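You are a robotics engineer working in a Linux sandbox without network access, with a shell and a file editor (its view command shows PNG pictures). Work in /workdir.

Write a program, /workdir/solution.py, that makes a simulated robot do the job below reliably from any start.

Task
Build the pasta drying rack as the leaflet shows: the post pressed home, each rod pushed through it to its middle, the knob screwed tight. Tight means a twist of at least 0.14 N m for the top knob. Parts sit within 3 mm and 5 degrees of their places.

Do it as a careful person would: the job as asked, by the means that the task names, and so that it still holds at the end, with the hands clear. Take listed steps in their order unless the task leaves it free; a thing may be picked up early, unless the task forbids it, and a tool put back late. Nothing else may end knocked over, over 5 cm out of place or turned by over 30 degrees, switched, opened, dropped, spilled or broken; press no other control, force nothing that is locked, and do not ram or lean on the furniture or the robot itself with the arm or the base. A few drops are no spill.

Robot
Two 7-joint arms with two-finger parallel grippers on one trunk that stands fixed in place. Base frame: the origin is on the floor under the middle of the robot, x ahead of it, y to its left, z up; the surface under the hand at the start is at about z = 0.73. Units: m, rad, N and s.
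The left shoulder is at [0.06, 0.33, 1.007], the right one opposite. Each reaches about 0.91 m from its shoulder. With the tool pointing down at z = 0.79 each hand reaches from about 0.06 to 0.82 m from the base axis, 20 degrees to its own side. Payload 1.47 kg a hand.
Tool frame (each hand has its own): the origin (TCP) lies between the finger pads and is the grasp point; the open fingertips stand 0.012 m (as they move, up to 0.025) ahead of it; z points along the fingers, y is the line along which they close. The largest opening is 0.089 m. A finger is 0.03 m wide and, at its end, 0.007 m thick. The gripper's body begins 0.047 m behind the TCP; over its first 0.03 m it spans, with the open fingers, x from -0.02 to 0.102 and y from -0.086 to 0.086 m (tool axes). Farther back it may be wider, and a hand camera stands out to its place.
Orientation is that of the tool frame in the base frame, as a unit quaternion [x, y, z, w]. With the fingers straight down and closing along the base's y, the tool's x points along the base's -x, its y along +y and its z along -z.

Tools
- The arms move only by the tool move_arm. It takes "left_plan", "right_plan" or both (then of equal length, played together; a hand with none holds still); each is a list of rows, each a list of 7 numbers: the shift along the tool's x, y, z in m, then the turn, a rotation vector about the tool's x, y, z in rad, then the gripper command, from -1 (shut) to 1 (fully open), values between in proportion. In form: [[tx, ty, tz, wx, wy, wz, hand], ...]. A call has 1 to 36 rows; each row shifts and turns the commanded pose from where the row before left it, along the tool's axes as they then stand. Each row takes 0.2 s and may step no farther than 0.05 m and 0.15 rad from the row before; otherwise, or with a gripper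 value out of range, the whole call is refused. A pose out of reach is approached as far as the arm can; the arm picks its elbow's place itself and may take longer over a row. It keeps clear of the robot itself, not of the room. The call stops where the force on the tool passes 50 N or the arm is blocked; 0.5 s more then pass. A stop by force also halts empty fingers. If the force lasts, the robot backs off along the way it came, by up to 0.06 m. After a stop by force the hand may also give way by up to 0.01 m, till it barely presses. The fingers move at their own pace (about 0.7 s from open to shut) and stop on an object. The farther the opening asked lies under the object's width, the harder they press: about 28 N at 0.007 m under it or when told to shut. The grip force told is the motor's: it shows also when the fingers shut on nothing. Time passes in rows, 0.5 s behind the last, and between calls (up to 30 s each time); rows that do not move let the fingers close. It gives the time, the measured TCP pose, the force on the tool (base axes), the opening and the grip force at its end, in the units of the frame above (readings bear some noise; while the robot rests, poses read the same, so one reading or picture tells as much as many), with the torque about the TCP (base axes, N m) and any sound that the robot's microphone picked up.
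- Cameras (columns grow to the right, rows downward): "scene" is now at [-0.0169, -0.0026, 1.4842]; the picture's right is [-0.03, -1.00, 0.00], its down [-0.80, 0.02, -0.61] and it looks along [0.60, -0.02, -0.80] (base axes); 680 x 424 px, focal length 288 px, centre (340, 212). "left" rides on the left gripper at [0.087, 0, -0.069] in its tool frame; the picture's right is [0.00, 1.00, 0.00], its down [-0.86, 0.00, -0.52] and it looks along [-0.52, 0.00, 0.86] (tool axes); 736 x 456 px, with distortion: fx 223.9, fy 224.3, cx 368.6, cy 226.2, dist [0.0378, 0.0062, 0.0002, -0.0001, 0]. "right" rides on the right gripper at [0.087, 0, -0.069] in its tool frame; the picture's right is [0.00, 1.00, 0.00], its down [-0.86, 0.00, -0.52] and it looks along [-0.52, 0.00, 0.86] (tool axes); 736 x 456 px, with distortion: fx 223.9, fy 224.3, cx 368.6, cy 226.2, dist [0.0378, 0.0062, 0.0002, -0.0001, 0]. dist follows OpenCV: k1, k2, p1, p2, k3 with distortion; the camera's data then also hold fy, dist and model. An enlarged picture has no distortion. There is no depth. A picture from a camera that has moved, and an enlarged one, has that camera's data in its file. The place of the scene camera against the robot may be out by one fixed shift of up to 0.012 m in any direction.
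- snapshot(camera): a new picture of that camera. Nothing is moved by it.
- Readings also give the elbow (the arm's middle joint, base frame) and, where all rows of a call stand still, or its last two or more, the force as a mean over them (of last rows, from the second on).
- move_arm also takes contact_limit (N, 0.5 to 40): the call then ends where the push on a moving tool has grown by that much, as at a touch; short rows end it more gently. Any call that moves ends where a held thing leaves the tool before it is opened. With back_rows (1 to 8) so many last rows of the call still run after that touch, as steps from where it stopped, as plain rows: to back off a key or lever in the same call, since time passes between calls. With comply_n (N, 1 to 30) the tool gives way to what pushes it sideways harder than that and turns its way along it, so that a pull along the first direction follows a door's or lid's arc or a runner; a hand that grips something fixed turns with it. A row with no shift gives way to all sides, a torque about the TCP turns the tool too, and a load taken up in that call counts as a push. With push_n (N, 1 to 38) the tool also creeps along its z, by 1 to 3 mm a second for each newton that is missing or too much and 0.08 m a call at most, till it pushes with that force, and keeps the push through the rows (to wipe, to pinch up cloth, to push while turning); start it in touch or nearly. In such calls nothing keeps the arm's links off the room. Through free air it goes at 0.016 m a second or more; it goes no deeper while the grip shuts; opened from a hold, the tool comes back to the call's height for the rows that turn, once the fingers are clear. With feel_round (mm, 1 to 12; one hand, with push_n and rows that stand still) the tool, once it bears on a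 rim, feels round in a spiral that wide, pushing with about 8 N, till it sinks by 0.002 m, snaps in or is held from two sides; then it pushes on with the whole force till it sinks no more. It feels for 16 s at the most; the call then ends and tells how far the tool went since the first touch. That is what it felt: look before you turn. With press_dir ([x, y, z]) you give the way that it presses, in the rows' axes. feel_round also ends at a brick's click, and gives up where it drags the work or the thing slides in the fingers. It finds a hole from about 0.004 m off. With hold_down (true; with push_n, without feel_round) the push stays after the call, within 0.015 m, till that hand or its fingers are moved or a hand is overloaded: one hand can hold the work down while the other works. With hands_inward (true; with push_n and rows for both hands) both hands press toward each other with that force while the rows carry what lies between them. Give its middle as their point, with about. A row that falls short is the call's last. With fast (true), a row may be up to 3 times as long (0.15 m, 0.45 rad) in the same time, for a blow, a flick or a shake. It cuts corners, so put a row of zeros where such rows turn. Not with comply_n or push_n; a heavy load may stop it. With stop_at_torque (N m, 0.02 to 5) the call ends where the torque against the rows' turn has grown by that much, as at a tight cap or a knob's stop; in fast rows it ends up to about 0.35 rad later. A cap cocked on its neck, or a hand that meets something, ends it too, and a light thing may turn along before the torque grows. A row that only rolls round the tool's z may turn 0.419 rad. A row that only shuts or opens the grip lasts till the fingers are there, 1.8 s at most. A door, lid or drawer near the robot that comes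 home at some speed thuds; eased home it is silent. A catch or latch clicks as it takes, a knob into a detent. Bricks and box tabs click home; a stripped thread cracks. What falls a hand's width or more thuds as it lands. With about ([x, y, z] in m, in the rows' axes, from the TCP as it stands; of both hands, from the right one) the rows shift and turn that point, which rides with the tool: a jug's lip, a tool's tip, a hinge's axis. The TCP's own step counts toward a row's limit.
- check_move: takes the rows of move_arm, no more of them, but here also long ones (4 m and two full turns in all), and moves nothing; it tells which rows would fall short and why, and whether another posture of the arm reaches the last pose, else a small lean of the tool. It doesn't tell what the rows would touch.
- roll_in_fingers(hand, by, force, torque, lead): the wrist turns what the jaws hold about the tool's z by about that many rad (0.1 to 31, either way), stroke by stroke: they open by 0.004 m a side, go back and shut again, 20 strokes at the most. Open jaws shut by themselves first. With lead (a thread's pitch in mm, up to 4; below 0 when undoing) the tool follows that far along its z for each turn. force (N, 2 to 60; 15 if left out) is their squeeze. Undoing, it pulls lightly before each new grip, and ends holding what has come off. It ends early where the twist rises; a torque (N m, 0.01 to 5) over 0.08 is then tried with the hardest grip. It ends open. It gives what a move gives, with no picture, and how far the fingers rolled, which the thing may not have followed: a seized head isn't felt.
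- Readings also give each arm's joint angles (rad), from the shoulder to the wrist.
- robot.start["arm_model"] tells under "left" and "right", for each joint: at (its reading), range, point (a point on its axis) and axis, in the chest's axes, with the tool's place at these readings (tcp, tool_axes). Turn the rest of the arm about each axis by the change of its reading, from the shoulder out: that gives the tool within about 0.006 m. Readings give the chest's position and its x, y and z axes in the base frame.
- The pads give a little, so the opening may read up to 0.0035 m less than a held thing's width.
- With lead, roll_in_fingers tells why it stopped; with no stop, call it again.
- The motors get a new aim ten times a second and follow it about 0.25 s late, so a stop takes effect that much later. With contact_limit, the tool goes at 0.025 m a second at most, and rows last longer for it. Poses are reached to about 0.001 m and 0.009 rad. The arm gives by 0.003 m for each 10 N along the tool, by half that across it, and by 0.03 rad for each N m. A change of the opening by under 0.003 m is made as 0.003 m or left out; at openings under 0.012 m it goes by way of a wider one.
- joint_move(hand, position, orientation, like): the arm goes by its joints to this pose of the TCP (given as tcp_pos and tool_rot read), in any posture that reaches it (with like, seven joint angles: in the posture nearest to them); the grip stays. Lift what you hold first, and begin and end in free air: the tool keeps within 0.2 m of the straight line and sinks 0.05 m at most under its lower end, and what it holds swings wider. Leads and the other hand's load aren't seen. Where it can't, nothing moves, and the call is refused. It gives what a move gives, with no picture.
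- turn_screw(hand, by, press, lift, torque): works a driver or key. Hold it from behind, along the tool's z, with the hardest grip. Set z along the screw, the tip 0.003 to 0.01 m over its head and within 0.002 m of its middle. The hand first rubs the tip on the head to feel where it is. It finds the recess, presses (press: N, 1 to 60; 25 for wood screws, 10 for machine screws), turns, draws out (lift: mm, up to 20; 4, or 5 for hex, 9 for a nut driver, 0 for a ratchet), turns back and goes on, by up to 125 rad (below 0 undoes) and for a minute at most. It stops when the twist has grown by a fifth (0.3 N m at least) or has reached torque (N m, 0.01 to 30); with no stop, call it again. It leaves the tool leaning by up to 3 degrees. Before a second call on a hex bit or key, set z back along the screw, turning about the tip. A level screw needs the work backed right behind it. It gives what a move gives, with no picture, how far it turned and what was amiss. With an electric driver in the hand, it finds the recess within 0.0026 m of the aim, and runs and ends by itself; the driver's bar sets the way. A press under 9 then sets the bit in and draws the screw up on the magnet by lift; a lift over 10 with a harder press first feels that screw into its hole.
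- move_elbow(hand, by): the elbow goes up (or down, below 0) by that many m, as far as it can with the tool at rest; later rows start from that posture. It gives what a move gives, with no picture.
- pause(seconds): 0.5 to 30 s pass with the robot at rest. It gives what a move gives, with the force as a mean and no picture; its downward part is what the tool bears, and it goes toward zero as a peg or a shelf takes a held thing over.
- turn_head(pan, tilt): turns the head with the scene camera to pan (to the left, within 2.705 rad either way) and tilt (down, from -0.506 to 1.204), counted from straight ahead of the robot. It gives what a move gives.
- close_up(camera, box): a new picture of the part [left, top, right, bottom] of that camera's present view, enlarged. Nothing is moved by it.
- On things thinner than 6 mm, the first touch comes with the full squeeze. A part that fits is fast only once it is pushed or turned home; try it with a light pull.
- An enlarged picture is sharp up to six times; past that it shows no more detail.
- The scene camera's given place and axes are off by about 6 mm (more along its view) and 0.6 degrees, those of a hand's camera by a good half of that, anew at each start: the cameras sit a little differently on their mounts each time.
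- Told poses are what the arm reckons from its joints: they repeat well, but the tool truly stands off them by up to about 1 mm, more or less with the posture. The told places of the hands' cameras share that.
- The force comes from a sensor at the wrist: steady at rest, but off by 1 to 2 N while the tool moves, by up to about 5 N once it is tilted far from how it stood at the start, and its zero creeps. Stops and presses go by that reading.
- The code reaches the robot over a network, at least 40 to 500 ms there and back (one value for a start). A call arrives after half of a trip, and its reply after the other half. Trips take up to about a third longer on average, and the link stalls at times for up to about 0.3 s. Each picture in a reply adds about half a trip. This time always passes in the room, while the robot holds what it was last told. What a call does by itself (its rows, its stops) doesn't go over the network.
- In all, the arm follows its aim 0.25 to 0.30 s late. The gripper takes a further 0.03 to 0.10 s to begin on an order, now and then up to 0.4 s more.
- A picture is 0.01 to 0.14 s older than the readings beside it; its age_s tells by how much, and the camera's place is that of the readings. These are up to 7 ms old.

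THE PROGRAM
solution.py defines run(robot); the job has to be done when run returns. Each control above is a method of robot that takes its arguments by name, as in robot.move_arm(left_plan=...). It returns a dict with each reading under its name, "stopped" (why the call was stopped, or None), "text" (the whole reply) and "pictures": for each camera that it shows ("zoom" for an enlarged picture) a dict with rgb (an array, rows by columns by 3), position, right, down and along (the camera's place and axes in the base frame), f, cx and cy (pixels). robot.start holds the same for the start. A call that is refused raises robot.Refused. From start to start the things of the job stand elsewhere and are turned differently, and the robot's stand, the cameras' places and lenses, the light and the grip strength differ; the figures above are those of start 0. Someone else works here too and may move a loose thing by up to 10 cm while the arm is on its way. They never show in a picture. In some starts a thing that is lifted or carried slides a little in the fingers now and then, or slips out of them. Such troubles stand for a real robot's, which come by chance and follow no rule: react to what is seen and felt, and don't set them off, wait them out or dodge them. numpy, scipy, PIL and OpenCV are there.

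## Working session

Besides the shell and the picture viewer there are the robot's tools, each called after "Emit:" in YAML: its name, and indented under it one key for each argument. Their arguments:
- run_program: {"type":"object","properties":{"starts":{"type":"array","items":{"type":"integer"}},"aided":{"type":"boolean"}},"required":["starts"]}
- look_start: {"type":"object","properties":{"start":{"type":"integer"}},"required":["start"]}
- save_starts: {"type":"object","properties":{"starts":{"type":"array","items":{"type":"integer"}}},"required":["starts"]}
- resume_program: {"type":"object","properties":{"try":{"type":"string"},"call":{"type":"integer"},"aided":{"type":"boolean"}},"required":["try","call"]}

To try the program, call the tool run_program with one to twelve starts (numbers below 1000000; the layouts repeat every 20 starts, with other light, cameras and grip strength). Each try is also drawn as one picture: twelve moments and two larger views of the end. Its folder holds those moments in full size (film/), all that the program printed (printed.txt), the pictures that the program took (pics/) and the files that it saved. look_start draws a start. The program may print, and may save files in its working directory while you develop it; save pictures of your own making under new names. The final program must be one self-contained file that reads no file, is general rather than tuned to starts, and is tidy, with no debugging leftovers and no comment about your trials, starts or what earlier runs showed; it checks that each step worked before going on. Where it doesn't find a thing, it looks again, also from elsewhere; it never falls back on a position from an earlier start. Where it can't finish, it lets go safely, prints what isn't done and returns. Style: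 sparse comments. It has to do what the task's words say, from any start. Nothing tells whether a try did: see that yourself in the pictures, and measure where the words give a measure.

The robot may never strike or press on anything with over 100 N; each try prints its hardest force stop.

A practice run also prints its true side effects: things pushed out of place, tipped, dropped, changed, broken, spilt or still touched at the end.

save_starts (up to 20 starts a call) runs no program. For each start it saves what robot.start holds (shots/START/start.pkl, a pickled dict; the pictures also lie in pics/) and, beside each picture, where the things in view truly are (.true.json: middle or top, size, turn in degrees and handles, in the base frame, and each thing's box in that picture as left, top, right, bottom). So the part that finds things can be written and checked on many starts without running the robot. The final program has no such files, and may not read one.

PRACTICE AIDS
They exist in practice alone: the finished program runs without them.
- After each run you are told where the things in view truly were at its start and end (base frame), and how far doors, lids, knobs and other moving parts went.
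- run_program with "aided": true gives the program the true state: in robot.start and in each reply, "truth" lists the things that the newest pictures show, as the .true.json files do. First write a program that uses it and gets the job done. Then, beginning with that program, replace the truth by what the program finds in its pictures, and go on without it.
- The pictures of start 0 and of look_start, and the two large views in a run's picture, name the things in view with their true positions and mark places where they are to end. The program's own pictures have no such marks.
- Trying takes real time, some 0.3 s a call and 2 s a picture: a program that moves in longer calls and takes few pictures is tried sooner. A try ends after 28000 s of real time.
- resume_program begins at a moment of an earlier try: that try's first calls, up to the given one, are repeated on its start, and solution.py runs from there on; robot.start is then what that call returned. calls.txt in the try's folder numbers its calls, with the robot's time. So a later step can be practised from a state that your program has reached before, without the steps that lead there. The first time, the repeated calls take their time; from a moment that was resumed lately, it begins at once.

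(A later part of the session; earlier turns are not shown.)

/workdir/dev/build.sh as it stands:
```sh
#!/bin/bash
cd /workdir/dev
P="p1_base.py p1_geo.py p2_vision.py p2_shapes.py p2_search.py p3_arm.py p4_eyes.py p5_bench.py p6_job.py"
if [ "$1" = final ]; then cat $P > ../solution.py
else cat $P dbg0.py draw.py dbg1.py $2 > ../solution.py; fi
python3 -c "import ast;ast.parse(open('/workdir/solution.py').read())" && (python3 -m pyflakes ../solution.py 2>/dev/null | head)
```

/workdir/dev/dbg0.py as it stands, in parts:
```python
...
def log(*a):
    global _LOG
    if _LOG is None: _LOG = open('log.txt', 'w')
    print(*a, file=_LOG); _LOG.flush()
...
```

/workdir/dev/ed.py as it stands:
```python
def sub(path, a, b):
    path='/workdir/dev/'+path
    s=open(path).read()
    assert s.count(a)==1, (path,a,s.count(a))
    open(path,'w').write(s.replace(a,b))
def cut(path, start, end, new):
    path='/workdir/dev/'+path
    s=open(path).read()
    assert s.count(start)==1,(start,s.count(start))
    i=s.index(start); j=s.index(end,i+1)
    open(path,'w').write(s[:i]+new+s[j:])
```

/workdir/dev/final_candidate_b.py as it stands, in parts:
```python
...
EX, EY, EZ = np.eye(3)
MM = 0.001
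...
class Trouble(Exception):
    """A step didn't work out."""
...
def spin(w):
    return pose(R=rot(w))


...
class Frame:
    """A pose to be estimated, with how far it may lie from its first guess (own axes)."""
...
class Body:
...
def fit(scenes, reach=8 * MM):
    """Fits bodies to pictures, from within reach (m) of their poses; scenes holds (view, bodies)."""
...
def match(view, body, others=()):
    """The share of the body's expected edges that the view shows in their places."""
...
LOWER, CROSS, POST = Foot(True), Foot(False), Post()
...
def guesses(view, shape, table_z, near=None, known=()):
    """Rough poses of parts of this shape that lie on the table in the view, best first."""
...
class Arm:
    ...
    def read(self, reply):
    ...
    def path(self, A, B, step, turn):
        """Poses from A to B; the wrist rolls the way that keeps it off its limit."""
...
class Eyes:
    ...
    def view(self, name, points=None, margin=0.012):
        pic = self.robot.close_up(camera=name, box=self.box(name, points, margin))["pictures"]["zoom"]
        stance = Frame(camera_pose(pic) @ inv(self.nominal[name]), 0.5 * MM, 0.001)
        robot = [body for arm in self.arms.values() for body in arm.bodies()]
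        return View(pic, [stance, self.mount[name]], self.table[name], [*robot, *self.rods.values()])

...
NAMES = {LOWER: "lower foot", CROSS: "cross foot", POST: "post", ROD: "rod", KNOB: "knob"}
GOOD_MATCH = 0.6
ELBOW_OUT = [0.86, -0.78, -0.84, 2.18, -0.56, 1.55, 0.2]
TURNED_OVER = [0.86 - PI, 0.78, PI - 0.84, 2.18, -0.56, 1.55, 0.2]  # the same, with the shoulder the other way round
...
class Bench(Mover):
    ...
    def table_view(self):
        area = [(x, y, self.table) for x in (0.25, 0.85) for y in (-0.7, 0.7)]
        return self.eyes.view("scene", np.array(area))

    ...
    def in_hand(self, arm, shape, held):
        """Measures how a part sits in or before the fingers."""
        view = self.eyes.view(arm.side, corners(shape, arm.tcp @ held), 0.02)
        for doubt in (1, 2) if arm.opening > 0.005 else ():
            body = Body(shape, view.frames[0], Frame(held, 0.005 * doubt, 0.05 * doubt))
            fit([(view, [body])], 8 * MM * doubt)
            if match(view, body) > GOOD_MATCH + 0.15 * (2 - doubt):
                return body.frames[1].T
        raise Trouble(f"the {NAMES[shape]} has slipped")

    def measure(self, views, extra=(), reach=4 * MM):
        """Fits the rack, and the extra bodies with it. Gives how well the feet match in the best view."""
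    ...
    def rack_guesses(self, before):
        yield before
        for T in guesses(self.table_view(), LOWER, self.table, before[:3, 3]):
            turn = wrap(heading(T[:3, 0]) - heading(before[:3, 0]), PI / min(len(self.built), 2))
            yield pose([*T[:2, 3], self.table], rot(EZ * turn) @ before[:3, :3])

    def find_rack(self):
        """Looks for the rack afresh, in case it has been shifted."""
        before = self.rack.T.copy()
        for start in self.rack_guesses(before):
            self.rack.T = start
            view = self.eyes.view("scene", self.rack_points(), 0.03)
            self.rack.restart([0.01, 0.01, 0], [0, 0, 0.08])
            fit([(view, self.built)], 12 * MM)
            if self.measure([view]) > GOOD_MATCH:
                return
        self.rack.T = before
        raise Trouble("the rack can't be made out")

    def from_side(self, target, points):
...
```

```bash
cd /workdir; sed -n 659,712p runs/034_start126/log.txt | grep -v '^#[0-9]* pic' | sed 's/array(//g; s/, /,/g; s/  */ /g' | cut -c1-200; ls runs/034_start126 | grep d05
```

```text
== step 10 rod 7 after call 449 cpu 57 wall 1408
#450 t=874.1 R n=1 p=[0.5158,0.0164,1.0448] F=[0.02,0.42,1.05] T=[-0.08,0.01,-0.01] op=0.0485/0.1 q=[0.9,0.3,-0.3,1.4,0.1,1.4,2.1] ey=-0.23 
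#451 t=876.1 R n=5 contact_limit=8 p=[0.5152,0.0157,1.0464] F=[-0.11,0.13,0.21] T=[-0.04,0.0,-0.01] op=0.0485/0.1 q=[0.8,0.3,-0.3,1.4,0.1,1.4,1.7] ey=-0.23 
 trim [-0.11 0.15 0.4 0.14 -0.22 -0.06]
#452 t=878.0 R n=1 p=[0.5153,0.0158,1.0464] F=[0.35,0.58,0.2] T=[-0.05,0.03,-0.02] op=0.0359/27.7 q=[0.8,0.3,-0.3,1.4,0.1,1.4,1.7] ey=-0.23 
#453 t=880.6 R n=8 p=[0.5154,0.0159,1.0462] F=[-0.1,0.2,2.7] T=[-0.07,-0.02,0.12] op=0.0355/27.9 q=[0.9,0.3,-0.3,1.4,0.1,1.4,2.1] ey=-0.23 
 find rack [ 515.02 12.59 729.66 0.03 0.01 -121.9 ]
 d057 rack [[0.63,0.47,0.62]]
 route left len 0.20 top 1.06 room 0.092
#455 check ok 4
#456 t=886.6 L n=17 p=[0.468,0.3732,0.95] F=[0.0,-0.7,0.2] T=[0.08,0.0,0.0] op=0.0192/0.0 q=[1.2,-1.0,-1.1,2.5,-1.0,1.1,0.6] ey=0.56 
 recognise rod hand [0.5396 0.4031 0.755 ] axis [ 1. -0. -0.] share 0.96
 examine rod ([539.57,403.15,755.05, 69.42, 69.4 , 69.19]),[0.5396,0.4031,0.755 ]))
 route left len 0.13 top 0.94 room 0.167
#459 check ok 9
#460 t=891.6 L n=5 p=[0.557,0.4037,0.8403] F=[0.5,-0.2,0.3] T=[0.04,0.05,-0.04] op=0.0192/0.2 q=[2.0,-0.9,-1.8,1.8,-0.9,1.4,0.4] ey=0.53 
#462 t=896.0 L n=5 contact_limit=6 p=[0.5436,0.4041,0.7761] F=[0.4,-0.2,0.3] T=[0.02,0.04,-0.03] op=0.0192/0.1 q=[2.0,-1.0,-1.9,1.9,-1.0,1.3,0.5] ey=0.54 
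#463 t=897.2 L n=1 p=[0.5436,0.4042,0.7765] F=[0.43,-0.18,0.32] T=[0.01,0.06,-0.03] op=0.0152/0.0 q=[2.0,-1.0,-1.9,1.9,-1.0,1.3,0.5] ey=0.54 
#464 t=898.6 L n=2 contact_limit=6 p=[0.5425,0.4044,0.771] F=[0.2,0.2,0.3] T=[-0.04,0.02,-0.03] op=0.0152/0.0 q=[2.0,-1.0,-1.9,1.9,-1.0,1.3,0.5] ey=0.54 
#465 t=900.0 L n=1 p=[0.5425,0.4043,0.7712] F=[0.3,0.24,0.28] T=[-0.03,0.03,-0.02] op=0.0115/27.7 q=[2.0,-1.0,-1.9,1.9,-1.0,1.3,0.5] ey=0.54 
 take True [ 542.97 403.36 770.43 -179.11 0.03 17.87]
 d058 take [[0.96],[0.94]]
 held [ 0.67 0.97 17.19 -77.93 77.62 -63.36]
#466 t=901.4 L n=2 p=[0.5425,0.4038,0.7904] F=[0.0,0.2,-0.2] T=[-0.05,0.01,-0.02] op=0.0115/27.6 q=[2.0,-1.0,-1.9,1.9,-0.9,1.3,0.5] ey=0.54 
 route left len 0.41 top 1.05 room 0.043
#467 check ok 7
#468 t=908.9 L n=30 p=[0.4932,0.2425,1.0458] F=[0.0,-0.5,-0.3] T=[0.06,0.0,-0.03] op=0.0115/27.8 q=[1.3,-0.4,-1.1,2.0,-0.2,1.3,2.0] ey=0.43 
#469 t=912.1 L n=7 contact_limit=5 p=[0.4854,0.2059,1.0165] F=[0.27,-0.84,-0.42] T=[0.12,0.04,-0.04] op=0.0115/27.2 q=[1.4,-0.4,-1.0,2.1,-0.2,1.1,2.1] ey=0.42 
 sight: held moved [ 1.4 0.29 -0.28 0.12 0.07 0.12] rack [ 515.36 12.37 729.19 0.01 -0.05 -112.62]
 d059 sight [[0.9,0.89,0.62,0.89],[0.45,0.77,0.57,0.87],[0.88,0.86,0.79,0.88]]
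#473 t=918.1 L n=6 contact_limit=5 p=[0.4608,0.1838,1.0149] F=[0.23,-0.71,-0.38] T=[0.09,0.05,-0.04] op=0.0115/27.9 q=[1.3,-0.4,-0.9,2.2,-0.2,1.1,2.4] ey=0.43 
 sight: held moved [-0.3 -0.06 0.26 0.15 0.1 -0.03] rack [ 515.21 12.78 729.93 0.01 0. -112.61]
 d060 sight [[0.89,0.94,0.55,0.87],[0.79,0.75,0.6,0.91],[0.93,0.86,0.81,0.88]]
#477 t=922.2 L n=3 contact_limit=8 p=[0.4618,0.1799,1.0158] F=[0.36,-0.79,-0.14] T=[0.08,0.04,-0.04] op=0.0115/27.7 q=[1.3,-0.4,-0.9,2.2,-0.2,1.1,2.4] ey=0.42 
#478 t=923.9 L n=3 contact_limit=8 p=[0.4626,0.179,1.0167] F=[0.28,-0.59,-0.31] T=[0.06,0.05,-0.04] op=0.0115/28.2 q=[1.3,-0.4,-0.9,2.2,-0.2,1.1,2.4] ey=0.42 
 trim [-0.44 -0.61 -0.18 -0.05 0.04 0.1 ]
#479 t=929.5 L n=23 contact_limit=3 p=[0.4768,0.1348,1.0158] F=[0.37,-0.4,-0.56] T=[0.04,0.02,0.0] op=0.0115/27.8 q=[1.4,-0.3,-0.9,2.1,-0.1,1.1,2.4] ey=0.38 
#480 t=931.3 L n=4 contact_limit=3 p=[0.4771,0.1336,1.016] F=[0.4,-0.23,-0.52] T=[0.06,-0.02,0.04] op=0.0115/27.8 q=[1.4,-0.3,-0.9,2.1,-0.1,1.1,2.4] ey=0.38 
#481 t=932.7 L n=1 p=[0.477,0.1335,1.016] F=[0.12,-0.5,-0.33] T=[0.05,0.02,-0.04] op=0.0278/0.0 q=[1.4,-0.3,-0.9,2.1,-0.1,1.1,2.4] ey=0.38 
#482 t=936.3 L n=13 p=[0.4043,0.3114,1.0794] F=[0.1,-1.1,-0.1] T=[0.15,0.01,-0.02] op=0.0278/0.1 q=[0.9,-0.8,-0.6,2.3,-0.3,1.3,2.6] ey=0.48 
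 rod offset 6 [ -0.04 -3.02 124.52 1.76 0.1 0. ] at [0.4786 0.1311 0.9957] rack [ 515.71 12.12 729.08 -0.04 -0.03 -112.62] true None
 d061 offset [[0.89,0.88,0.73,0.84],[0.89,0.85,0.77,0.88]]
d050_rack_0.jpg
d051_take_0.jpg
d051_take_1.jpg
d052_rack_0.jpg
d053_sight_0.jpg
d053_sight_1.jpg
d053_sight_2.jpg
d054_sight_0.jpg
d054_sight_1.jpg
d054_sight_2.jpg
d055_offset_0.jpg
d055_offset_1.jpg
d056_offset_0.jpg
d056_offset_1.jpg
d057_rack_0.jpg
d058_take_0.jpg
d058_take_1.jpg
d059_sight_0.jpg
d059_sight_1.jpg
d059_sight_2.jpg
```

```bash
cd /workdir; for s in 124 125 126 127 128 129 130 131 139 140 141 142; do echo "== $s"; grep "roll_in_fingers" runs/034_start$s/log.txt | sed 's/array(//g; s/, /,/g; s/  */ /g' | sed 's/ p=.*ey=[-0-9.]*//' | cut -c1-260 | tail -3; done
```

```text
== 124
#673 t=1217.0 roll_in_fingers R n=0 by=15.71 torque=0.1 lead=1.0 ['fingers rolled: 15.708','strokes: 7']
#674 t=1253.8 roll_in_fingers R n=0 by=15.71 torque=0.1 lead=1.0 ['fingers rolled: 6.266','strokes: 5','stopped: the twist at the wrist rose to the torque asked for']
#677 t=1267.2 roll_in_fingers R n=0 by=1.0 torque=0.22 lead=1.0 ['fingers rolled: 0.157','strokes: 2','stopped: the twist at the wrist rose to the torque asked for']
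== 125
#685 t=1412.7 roll_in_fingers R n=0 by=15.71 torque=0.1 lead=1.0 ['fingers rolled: 15.708','strokes: 7']
#686 t=1449.3 roll_in_fingers R n=0 by=15.71 torque=0.1 lead=1.0 ['fingers rolled: 5.986','strokes: 5','stopped: the twist at the wrist rose to the torque asked for']
#689 t=1463.7 roll_in_fingers R n=0 by=1.0 torque=0.22 lead=1.0 ['fingers rolled: 0.017','strokes: 2','stopped: the twist at the wrist rose to the torque asked for']
== 126
#696 t=1461.0 roll_in_fingers R n=0 by=15.71 torque=0.1 lead=1.0 ['fingers rolled: 15.708','strokes: 7']
#697 t=1497.9 roll_in_fingers R n=0 by=15.71 torque=0.1 lead=1.0 ['fingers rolled: 6.091','strokes: 5','stopped: the twist at the wrist rose to the torque asked for']
#700 t=1512.3 roll_in_fingers R n=0 by=1.0 torque=0.22 lead=1.0 ['fingers rolled: 0.017','strokes: 2','stopped: the twist at the wrist rose to the torque asked for']
== 127
#683 t=1397.0 roll_in_fingers R n=0 by=15.71 torque=0.1 lead=1.0 ['fingers rolled: 15.708','strokes: 7']
#684 t=1434.0 roll_in_fingers R n=0 by=15.71 torque=0.1 lead=1.0 ['fingers rolled: 6.056','strokes: 5','stopped: the twist at the wrist rose to the torque asked for']
#687 t=1448.5 roll_in_fingers R n=0 by=1.0 torque=0.22 lead=1.0 ['fingers rolled: 0.017','strokes: 2','stopped: the twist at the wrist rose to the torque asked for']
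== 128
#685 t=1208.3 roll_in_fingers R n=0 by=15.71 torque=0.1 lead=1.0 ['fingers rolled: 15.708','strokes: 7']
#686 t=1244.7 roll_in_fingers R n=0 by=15.71 torque=0.1 lead=1.0 ['fingers rolled: 5.794','strokes: 5','stopped: the twist at the wrist rose to the torque asked for']
#689 t=1257.9 roll_in_fingers R n=0 by=1.0 torque=0.22 lead=1.0 ['fingers rolled: 0.017','strokes: 2','stopped: the twist at the wrist rose to the torque asked for']
== 129
#641 t=1204.6 roll_in_fingers R n=0 by=15.71 torque=0.1 lead=1.0 ['fingers rolled: 15.708','strokes: 7']
#642 t=1242.3 roll_in_fingers R n=0 by=15.71 torque=0.1 lead=1.0 ['fingers rolled: 6.109','strokes: 5','stopped: the twist at the wrist rose to the torque asked for']
#645 t=1255.9 roll_in_fingers R n=0 by=1.0 torque=0.22 lead=1.0 ['fingers rolled: 0.017','strokes: 2','stopped: the twist at the wrist rose to the torque asked for']
== 130
#670 t=1319.2 roll_in_fingers R n=0 by=15.71 torque=0.1 lead=1.0 ['fingers rolled: 15.708','strokes: 6']
#671 t=1354.6 roll_in_fingers R n=0 by=15.71 torque=0.1 lead=1.0 ['fingers rolled: 5.899','strokes: 4','stopped: the twist at the wrist rose to the torque asked for']
#674 t=1368.3 roll_in_fingers R n=0 by=1.0 torque=0.22 lead=1.0 ['fingers rolled: 0.035','strokes: 2','stopped: the twist at the wrist rose to the torque asked for']
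== 131
#806 t=1459.2 roll_in_fingers R n=0 by=15.71 torque=0.1 lead=1.0 ['fingers rolled: 15.708','strokes: 7']
#807 t=1498.1 roll_in_fingers R n=0 by=15.71 torque=0.1 lead=1.0 ['fingers rolled: 5.934','strokes: 5','stopped: the twist at the wrist rose to the torque asked for']
#810 t=1512.2 roll_in_fingers R n=0 by=1.0 torque=0.22 lead=1.0 ['fingers rolled: 0.017','strokes: 2','stopped: the twist at the wrist rose to the torque asked for']
== 139
#686 t=1160.7 roll_in_fingers R n=0 by=15.71 torque=0.1 lead=1.0 ['fingers rolled: 15.708','strokes: 7']
#687 t=1197.1 roll_in_fingers R n=0 by=15.71 torque=0.1 lead=1.0 ['fingers rolled: 5.62','strokes: 5','stopped: the twist at the wrist rose to the torque asked for']
#690 t=1209.9 roll_in_fingers R n=0 by=1.0 torque=0.22 lead=1.0 ['fingers rolled: 0.017','strokes: 2','stopped: the twist at the wrist rose to the torque asked for']
== 140
#669 t=1185.7 roll_in_fingers R n=0 by=15.71 torque=0.1 lead=1.0 ['fingers rolled: 15.708','strokes: 7']
#670 t=1222.1 roll_in_fingers R n=0 by=15.71 torque=0.1 lead=1.0 ['fingers rolled: 5.62','strokes: 5','stopped: the twist at the wrist rose to the torque asked for']
#673 t=1235.0 roll_in_fingers R n=0 by=1.0 torque=0.22 lead=1.0 ['fingers rolled: 0.017','strokes: 2','stopped: the twist at the wrist rose to the torque asked for']
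== 141
#695 t=1161.7 roll_in_fingers R n=0 by=15.71 torque=0.1 lead=1.0 ['fingers rolled: 15.708','strokes: 6']
#696 t=1197.8 roll_in_fingers R n=0 by=15.71 torque=0.1 lead=1.0 ['fingers rolled: 5.882','strokes: 4','stopped: the twist at the wrist rose to the torque asked for']
#699 t=1211.0 roll_in_fingers R n=0 by=1.0 torque=0.22 lead=1.0 ['fingers rolled: 0.017','strokes: 2','stopped: the twist at the wrist rose to the torque asked for']
== 142
#662 t=1264.4 roll_in_fingers R n=0 by=15.71 torque=0.1 lead=1.0 ['fingers rolled: 15.708','strokes: 7']
#663 t=1301.0 roll_in_fingers R n=0 by=15.71 torque=0.1 lead=1.0 ['fingers rolled: 5.934','strokes: 5','stopped: the twist at the wrist rose to the torque asked for']
#666 t=1314.7 roll_in_fingers R n=0 by=1.0 torque=0.22 lead=1.0 ['fingers rolled: 0.017','strokes: 2','stopped: the twist at the wrist rose to the torque asked for']
```

```bash
cd /workdir; grep -h " rack \[\[" runs/03[34]_*/log.txt | sed 's/.*\[\[//; s/\]\]//' | python3 -c "
import sys, numpy as np
v=np.array([max([float(x) for x in l.split(',')][:2]) for l in sys.stdin])
print(len(v), np.sort(v)[:25], np.percentile(v,[10,50]))"; cat dev/dbg1.py | head -120
```

```text
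379 [0.63 0.86 0.86 0.86 0.86 0.86 0.87 0.87 0.87 0.87 0.87 0.88 0.88 0.88
 0.88 0.88 0.88 0.88 0.88 0.88 0.89 0.89 0.89 0.89 0.89] [0.89 0.92]

_n = [0]
_fit = fit
def fit(scenes, reach=8 * MM):
    _fit(scenes, reach); _last[:] = [scenes]
_last = [None]
def show(tag, scenes=None):
    scenes = scenes or _last[0]
    _n[0] += 1
    for k, (v, b) in enumerate(scenes):
        draw(v, b, f'd{_n[0]:03d}_{tag}_{k}.jpg')
    log(f'  d{_n[0]:03d}', tag, [[round(float(match(v, x, b)), 2) for x in (b if len(b) < 5 else b[:3] + b[-1:])] for v, b in scenes])
def _hook(cls, name, after):
    if not hasattr(cls, name): return
    f = getattr(cls, name)
    def g(self, *a, **k):
        try: r = f(self, *a, **k)
        except Trouble as e:
            log('  TROUBLE in', name, e)
            if _last[0] and name in ('in_hand', 'calibrate', 'sight', 'rod_offset', 'find_rack', 'knob_gap'): show('bad_' + name)
            raise
        after(self, r, *a, **k); return r
    setattr(cls, name, g)
def _ex(self, r, arm, shape, *a):
    log('  examine', NAMES[shape], None if r is None else (six(r[0]), middle(shape, r[0])))
def _truth(self, word, near):
    t = self.robot.truth
    if t:
        c = [x['centre'] for x in t if word in x['name']]
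        if c: return min(c, key=lambda p: norm(np.subtract(p, near)))
_hook(Job, 'examine', _ex)
_hook(Job, 'take', lambda self, r, arm, shape, T, goal: (log('  take', r, six(goal)), show('take' if r else 'bad_take')))
_hook(Job, 'pick', lambda self, r, *a, **k: log('  held', six(r)))
_hook(Job, 'travel', lambda self, r, arm, *c, **k: r and log('  choice', r, 'of', len(c)))
_hook(Job, 'park', lambda self, r, *a, **k: None)
_recognise = recognise
def recognise(view, shape, T, reach):
    r = _recognise(view, shape, T, reach)
    log('  recognise', NAMES[shape], 'far' if reach > 0.012 else 'hand', middle(shape, r[0]), 'axis', r[0][:3, 2].round(2), 'share %.2f' % r[1])
    if r[1] < 0.75 or shape is KNOB:
        _n[0] += 1; draw(view, [Body(shape, Frame(r[0]))], f'd{_n[0]:03d}_rec.jpg'); log(f'  d{_n[0]:03d}')
    return r
_routes = Mover.routes
def _rts(self, arm, goal, height):
    for way in _routes(self, arm, goal, height):
        if self.post:
            P = np.array(arm.trace(way, 0.015, 0.1))
            log('  route', arm.side, 'len %.2f' % norm(np.diff(P[:, :3, 3], axis=0), axis=1).sum(), 'top %.2f' % P[:, 2, 3].max(), 'room %.3f' % self.clearance(arm, P).min())
        yield way
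Mover.routes = _rts
_hook(Job, 'in_hand', lambda self, r, arm, shape, held, *a, **k: (log('  in hand', six(inv(held) @ r)), show('inhand')))
_hook(Job, 'sight', lambda self, r, arm, shape, held, *a, **k: (log('  sight: held moved', six(inv(held) @ r), 'rack', six(self.rack.T)), show('sight')))
_hook(Job, 'rod_offset', lambda self, r, k, *a: (log('  rod offset', k, six(self.rods[k].frames[2].T), 'at', self.rods[k].T[:3, 3], 'rack', six(self.rack.T), 'true', _truth(self, 'drying rod', self.rods[k].T[:3, 3])), show('offset')))
_hook(Job, 'fit_rods', lambda self, r, views, rods: len(rods) > 1 and (log('  all rods', np.array([x.frames[2].T[2, 3] * 1000 for x in rods]).round(1), np.round(r, 2)), show('rods')))
_hook(Job, 'knob_gap', lambda self, r: (log('  knob gap', six(self.knob.frames[2].T)), show('gap')))
_hook(Job, 'find_rack', lambda self, r: (log('  find rack', six(self.rack.T)), show('rack')))
_hook(Job, 'calibrate', lambda self, r, *a: (log('  calib', six(self.rack.T), {n: six(inv(self.eyes.nominal[n]) @ m.T) for n, m in self.eyes.mount.items()}), log('  calib', [round(float(match(v, b[0])), 2) for v, b in _last[0]])))
_hook(Job, 'mate', lambda self, r, arm, home, *a, **k: log('  mate end', six(inv(home) @ arm.tcp)))
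_hook(Arm, 'trim', lambda self, r, goal, *a, **k: log('  trim', six(inv(goal) @ self.tcp)))

_G = dict(LOWER=LOWER, CROSS=CROSS, POST=POST, ROD=ROD, KNOB=KNOB, Frame=Frame, Body=Body, Arm=Arm, Eyes=Eyes, Job=Job)
def save_job(job, path):
    class P(_pk.Pickler):
        def persistent_id(s, o):
            if o is job.robot: return 'robot'
            for k, v in _G.items():
                if o is v: return k
    with open(path, 'wb') as f: P(f, 4).dump(job)
def load_job(robot, path):
    class U(_pk.Unpickler):
        def persistent_load(s, k): return robot if k == 'robot' else _G[k]
    job = U(open(path, 'rb')).load()
    return job
_attempt = Job.attempt
def _att(self, name, *a):
    i = [s[0] for s in self.steps()].index(name)
    log(f'== step {i} {name} after call {self.robot.n} cpu {_time.process_time():.0f} wall {_time.time() - _t0:.0f}')
    save_job(self, f'ck{i:02d}.pkl')
    return _attempt(self, name, *a)
Job.attempt = _att
_t0 = _time.time()
_run = run
RESUME = None
def run(robot):
    import traceback
    try:
        robot = Spy(robot)
        if RESUME:
            job = load_job(robot, f'/workdir/runs/{RESUME[0]}/ck{RESUME[1]:02d}.pkl')
            robot.n = RESUME[2]
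            if len(RESUME) > 3: RESUME[3](job)
            else:
                _all = list(job.steps())
                for s in _all[RESUME[1]:]:
                    if not job.attempt(*s): break
        else: _run(robot)
        log(f'== end cpu {_time.process_time():.0f} wall {_time.time() - _t0:.0f}')
    except Exception:
        log(traceback.format_exc()); print(traceback.format_exc()[-600:])
```

```bash
cd /workdir; for d in runs/03[34]_*; do echo -n "$(basename $d): "; python3 - "$d" <<'E'
import sys,re
import numpy as np
L=open(sys.argv[1]+'/log.txt').read().splitlines()
out=[];step=None
for l in L:
    m=re.match(r'== step (\d+)',l)
    if m: step=int(m.group(1)); cnt=0
    if 'find rack' in l and 4<=step<=12:
        cnt+=1
        if cnt==2: out.append(step)
tz=[]
print('second turn at',out)
E
done
```

```text
033_start112: second turn at []
033_start113: second turn at [6, 8, 9, 10, 11, 12]
033_start114: second turn at [6, 7, 8, 9, 10, 11, 12]
033_start115: second turn at []
033_start116: second turn at [11]
033_start117: second turn at []
033_start118: second turn at []
033_start119: second turn at []
033_start120: second turn at [9]
033_start121: second turn at [10, 12]
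033_start122: second turn at [6, 8, 9, 10, 11, 12]
033_start123: second turn at [6, 7, 8, 9, 10, 11, 12]
034_start124: second turn at [7, 9, 10, 11, 12]
034_start125: second turn at [10, 12]
034_start126: second turn at [6, 7, 8, 9, 11, 12]
034_start127: second turn at [10, 11, 12]
034_start128: second turn at [11, 12]
034_start129: second turn at [10]
034_start130: second turn at [11, 12]
034_start131: second turn at [9, 10, 11, 12]
034_start139: second turn at []
034_start140: second turn at []
034_start141: second turn at [10, 11]
034_start142: second turn at []
```

```bash
cd /workdir; rm -rf dev_old8; mkdir dev_old8; cp dev/p*.py dev_old8/; python3 - <<'E'
import sys
sys.path.insert(0,'dev')
from ed import sub
sub('p5_bench.py','''GOOD_MATCH = 0.6
''','''GOOD_MATCH, SURE_MATCH = 0.6, 0.75
''')
sub('p5_bench.py','''        yield before
        for T in guesses(self.table_view(), LOWER''','''        for turn in (0, 0.15, -0.15):
            yield before @ spin(EZ * turn)
        for T in guesses(self.table_view(), LOWER''')
sub('p5_bench.py','''        """Looks for the rack afresh, in case it has been shifted."""
        before = self.rack.T.copy()
''','''        """Looks for the rack afresh, in case it has been shifted or has not followed the hand."""
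        before = self.rack.T.copy()
        best, found = GOOD_MATCH, before
''')
sub('p5_bench.py','''            if self.measure([view]) > GOOD_MATCH:
                return
        self.rack.T = before
        raise Trouble("the rack can't be made out")
''','''            share = self.measure([view])
            if share > best:
                best, found = share, self.rack.T.copy()
            if share > SURE_MATCH:
                break
        self.rack.T = found
        if found is before:
            raise Trouble("the rack can't be made out")
''')
sub('p5_bench.py','''        for doubt in (1, 2) if arm.opening > 0.005 else ():
            body = Body(shape, view.frames[0], Frame(held, 0.005 * doubt, 0.05 * doubt))
            fit([(view, [body])], 8 * MM * doubt)
            if match(view, body) > GOOD_MATCH + 0.15 * (2 - doubt):
''','''        for doubt, enough in ((1, SURE_MATCH), (2, GOOD_MATCH)) if arm.opening > 0.005 else ():
            body = Body(shape, view.frames[0], Frame(held, 0.005 * doubt, 0.05 * doubt))
            fit([(view, [body])], 8 * MM * doubt)
            if match(view, body) > enough:
''')
E
cat dev/p1_base.py dev/p1_geo.py; dev/build.sh final; diff solution.py dev/final_candidate_b.py
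```

```text
"""Builds the pasta drying rack: feet, post, nine rods, knob."""
from contextlib import suppress
from itertools import product

import cv2
import numpy as np
from numpy.linalg import inv, norm
from scipy.spatial.distance import cdist
from scipy.spatial.transform import Rotation

PI = np.pi
EX, EY, EZ = np.eye(3)
MM = 0.001
DEG = PI / 180
FULL_OPENING = 0.089


class Trouble(Exception):
    """A step didn't work out."""


class OutOfReach(Trouble):
    """No way was found to any of the poses asked for."""


def unit(v):
    v = np.asarray(v, float)
    return v / np.maximum(norm(v, axis=-1, keepdims=True), 1e-12)


def rot(w):
    return Rotation.from_rotvec(np.asarray(w, float)).as_matrix()


def rotvec(R):
    return Rotation.from_matrix(R).as_rotvec()


def pose(p=(0, 0, 0), R=None):
    T = np.eye(4)
    T[:3, 3] = p
    if R is not None:
        T[:3, :3] = R
    return T


def spin(w):
    return pose(R=rot(w))


def carry(T, X):
    return np.asarray(X, float) @ T[:3, :3].T + T[:3, 3]


def wrap(a, period=2 * PI):
    return (a + period / 2) % period - period / 2


def heading(v):
    return np.arctan2(v[1], v[0])


def toward(a):
    return np.stack([np.cos(a), np.sin(a), 0 * np.asarray(a)], -1)


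def down(azimuth, lean=0.0):
    """Fingers down with the camera toward azimuth; lean tips the wrist to the camera's side."""
    return rot(EZ * azimuth) @ rot(EY * lean) @ np.diag([1.0, -1.0, -1.0])


def between(a, b):
    """The least rotation vector that takes direction a to b."""
    axis = np.cross(a, b)
    return unit(axis) * np.arctan2(norm(axis), np.dot(a, b))


def levelled(T):
    return pose(T[:3, 3], rot(between(T[:3, 2], EZ)) @ T[:3, :3])


def backed(T, distance):
    """The tool pose T, drawn back along the fingers."""
    return T @ pose(-EZ * distance)


def raised(T, height):
    return pose(EZ * height) @ T


def camera_pose(pic):
    axes = np.column_stack([pic["right"], pic["down"], pic["along"]])
    return pose(pic["position"], Rotation.from_matrix(axes).as_matrix())


# The kit's dimensions; FOOT, NOTCH, MORTISE and TENON are half-widths, then the height.
FOOT = (0.12, 0.023, 0.03)
FOOT_END, FOOT_FLAT, NOTCH, BEVEL = 0.018, 0.06, 0.0237, 0.002
MORTISE = (0.0126, 0.0076)
TENON, TENON_BEVEL = (0.012, 0.007, 0.0268), 0.0025
POST_RADIUS, POST_HEIGHT, STUD_HEIGHT = 0.018, 0.3, 0.013
HOLE_RADIUS = 0.0063
HOLES = [(0.1225 + 0.01954 * k, (100 + 20 * k) * DEG) for k in range(9)]
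PLAIN_HOLES = HOLES[:7] + HOLES[8:]
ROD_RADIUS, ROD_HALF = 0.006, 0.15
KNOB_RADIUS, KNOB_HEIGHT = 0.017, 0.03
KNOB_PITCH = 1.0  # mm a turn


859c859
< GOOD_MATCH, SURE_MATCH = 0.6, 0.75
---
> GOOD_MATCH = 0.6
1169c1169
<         for doubt, enough in ((1, SURE_MATCH), (2, GOOD_MATCH)) if arm.opening > 0.005 else ():
---
>         for doubt in (1, 2) if arm.opening > 0.005 else ():
1172c1172
<             if match(view, body) > enough:
---
>             if match(view, body) > GOOD_MATCH + 0.15 * (2 - doubt):
1204,1205c1204
<         for turn in (0, 0.15, -0.15):
<             yield before @ spin(EZ * turn)
---
>         yield before
1211c1210
<         """Looks for the rack afresh, in case it has been shifted or has not followed the hand."""
---
>         """Looks for the rack afresh, in case it has been shifted."""
1213d1211
<         best, found = GOOD_MATCH, before
1219,1226c1217,1220
<             share = self.measure([view])
<             if share > best:
<                 best, found = share, self.rack.T.copy()
<             if share > SURE_MATCH:
<                 break
<         self.rack.T = found
<         if found is before:
<             raise Trouble("the rack can't be made out")
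---
>             if self.measure([view]) > GOOD_MATCH:
>                 return
>         self.rack.T = before
>         raise Trouble("the rack can't be made out")
```

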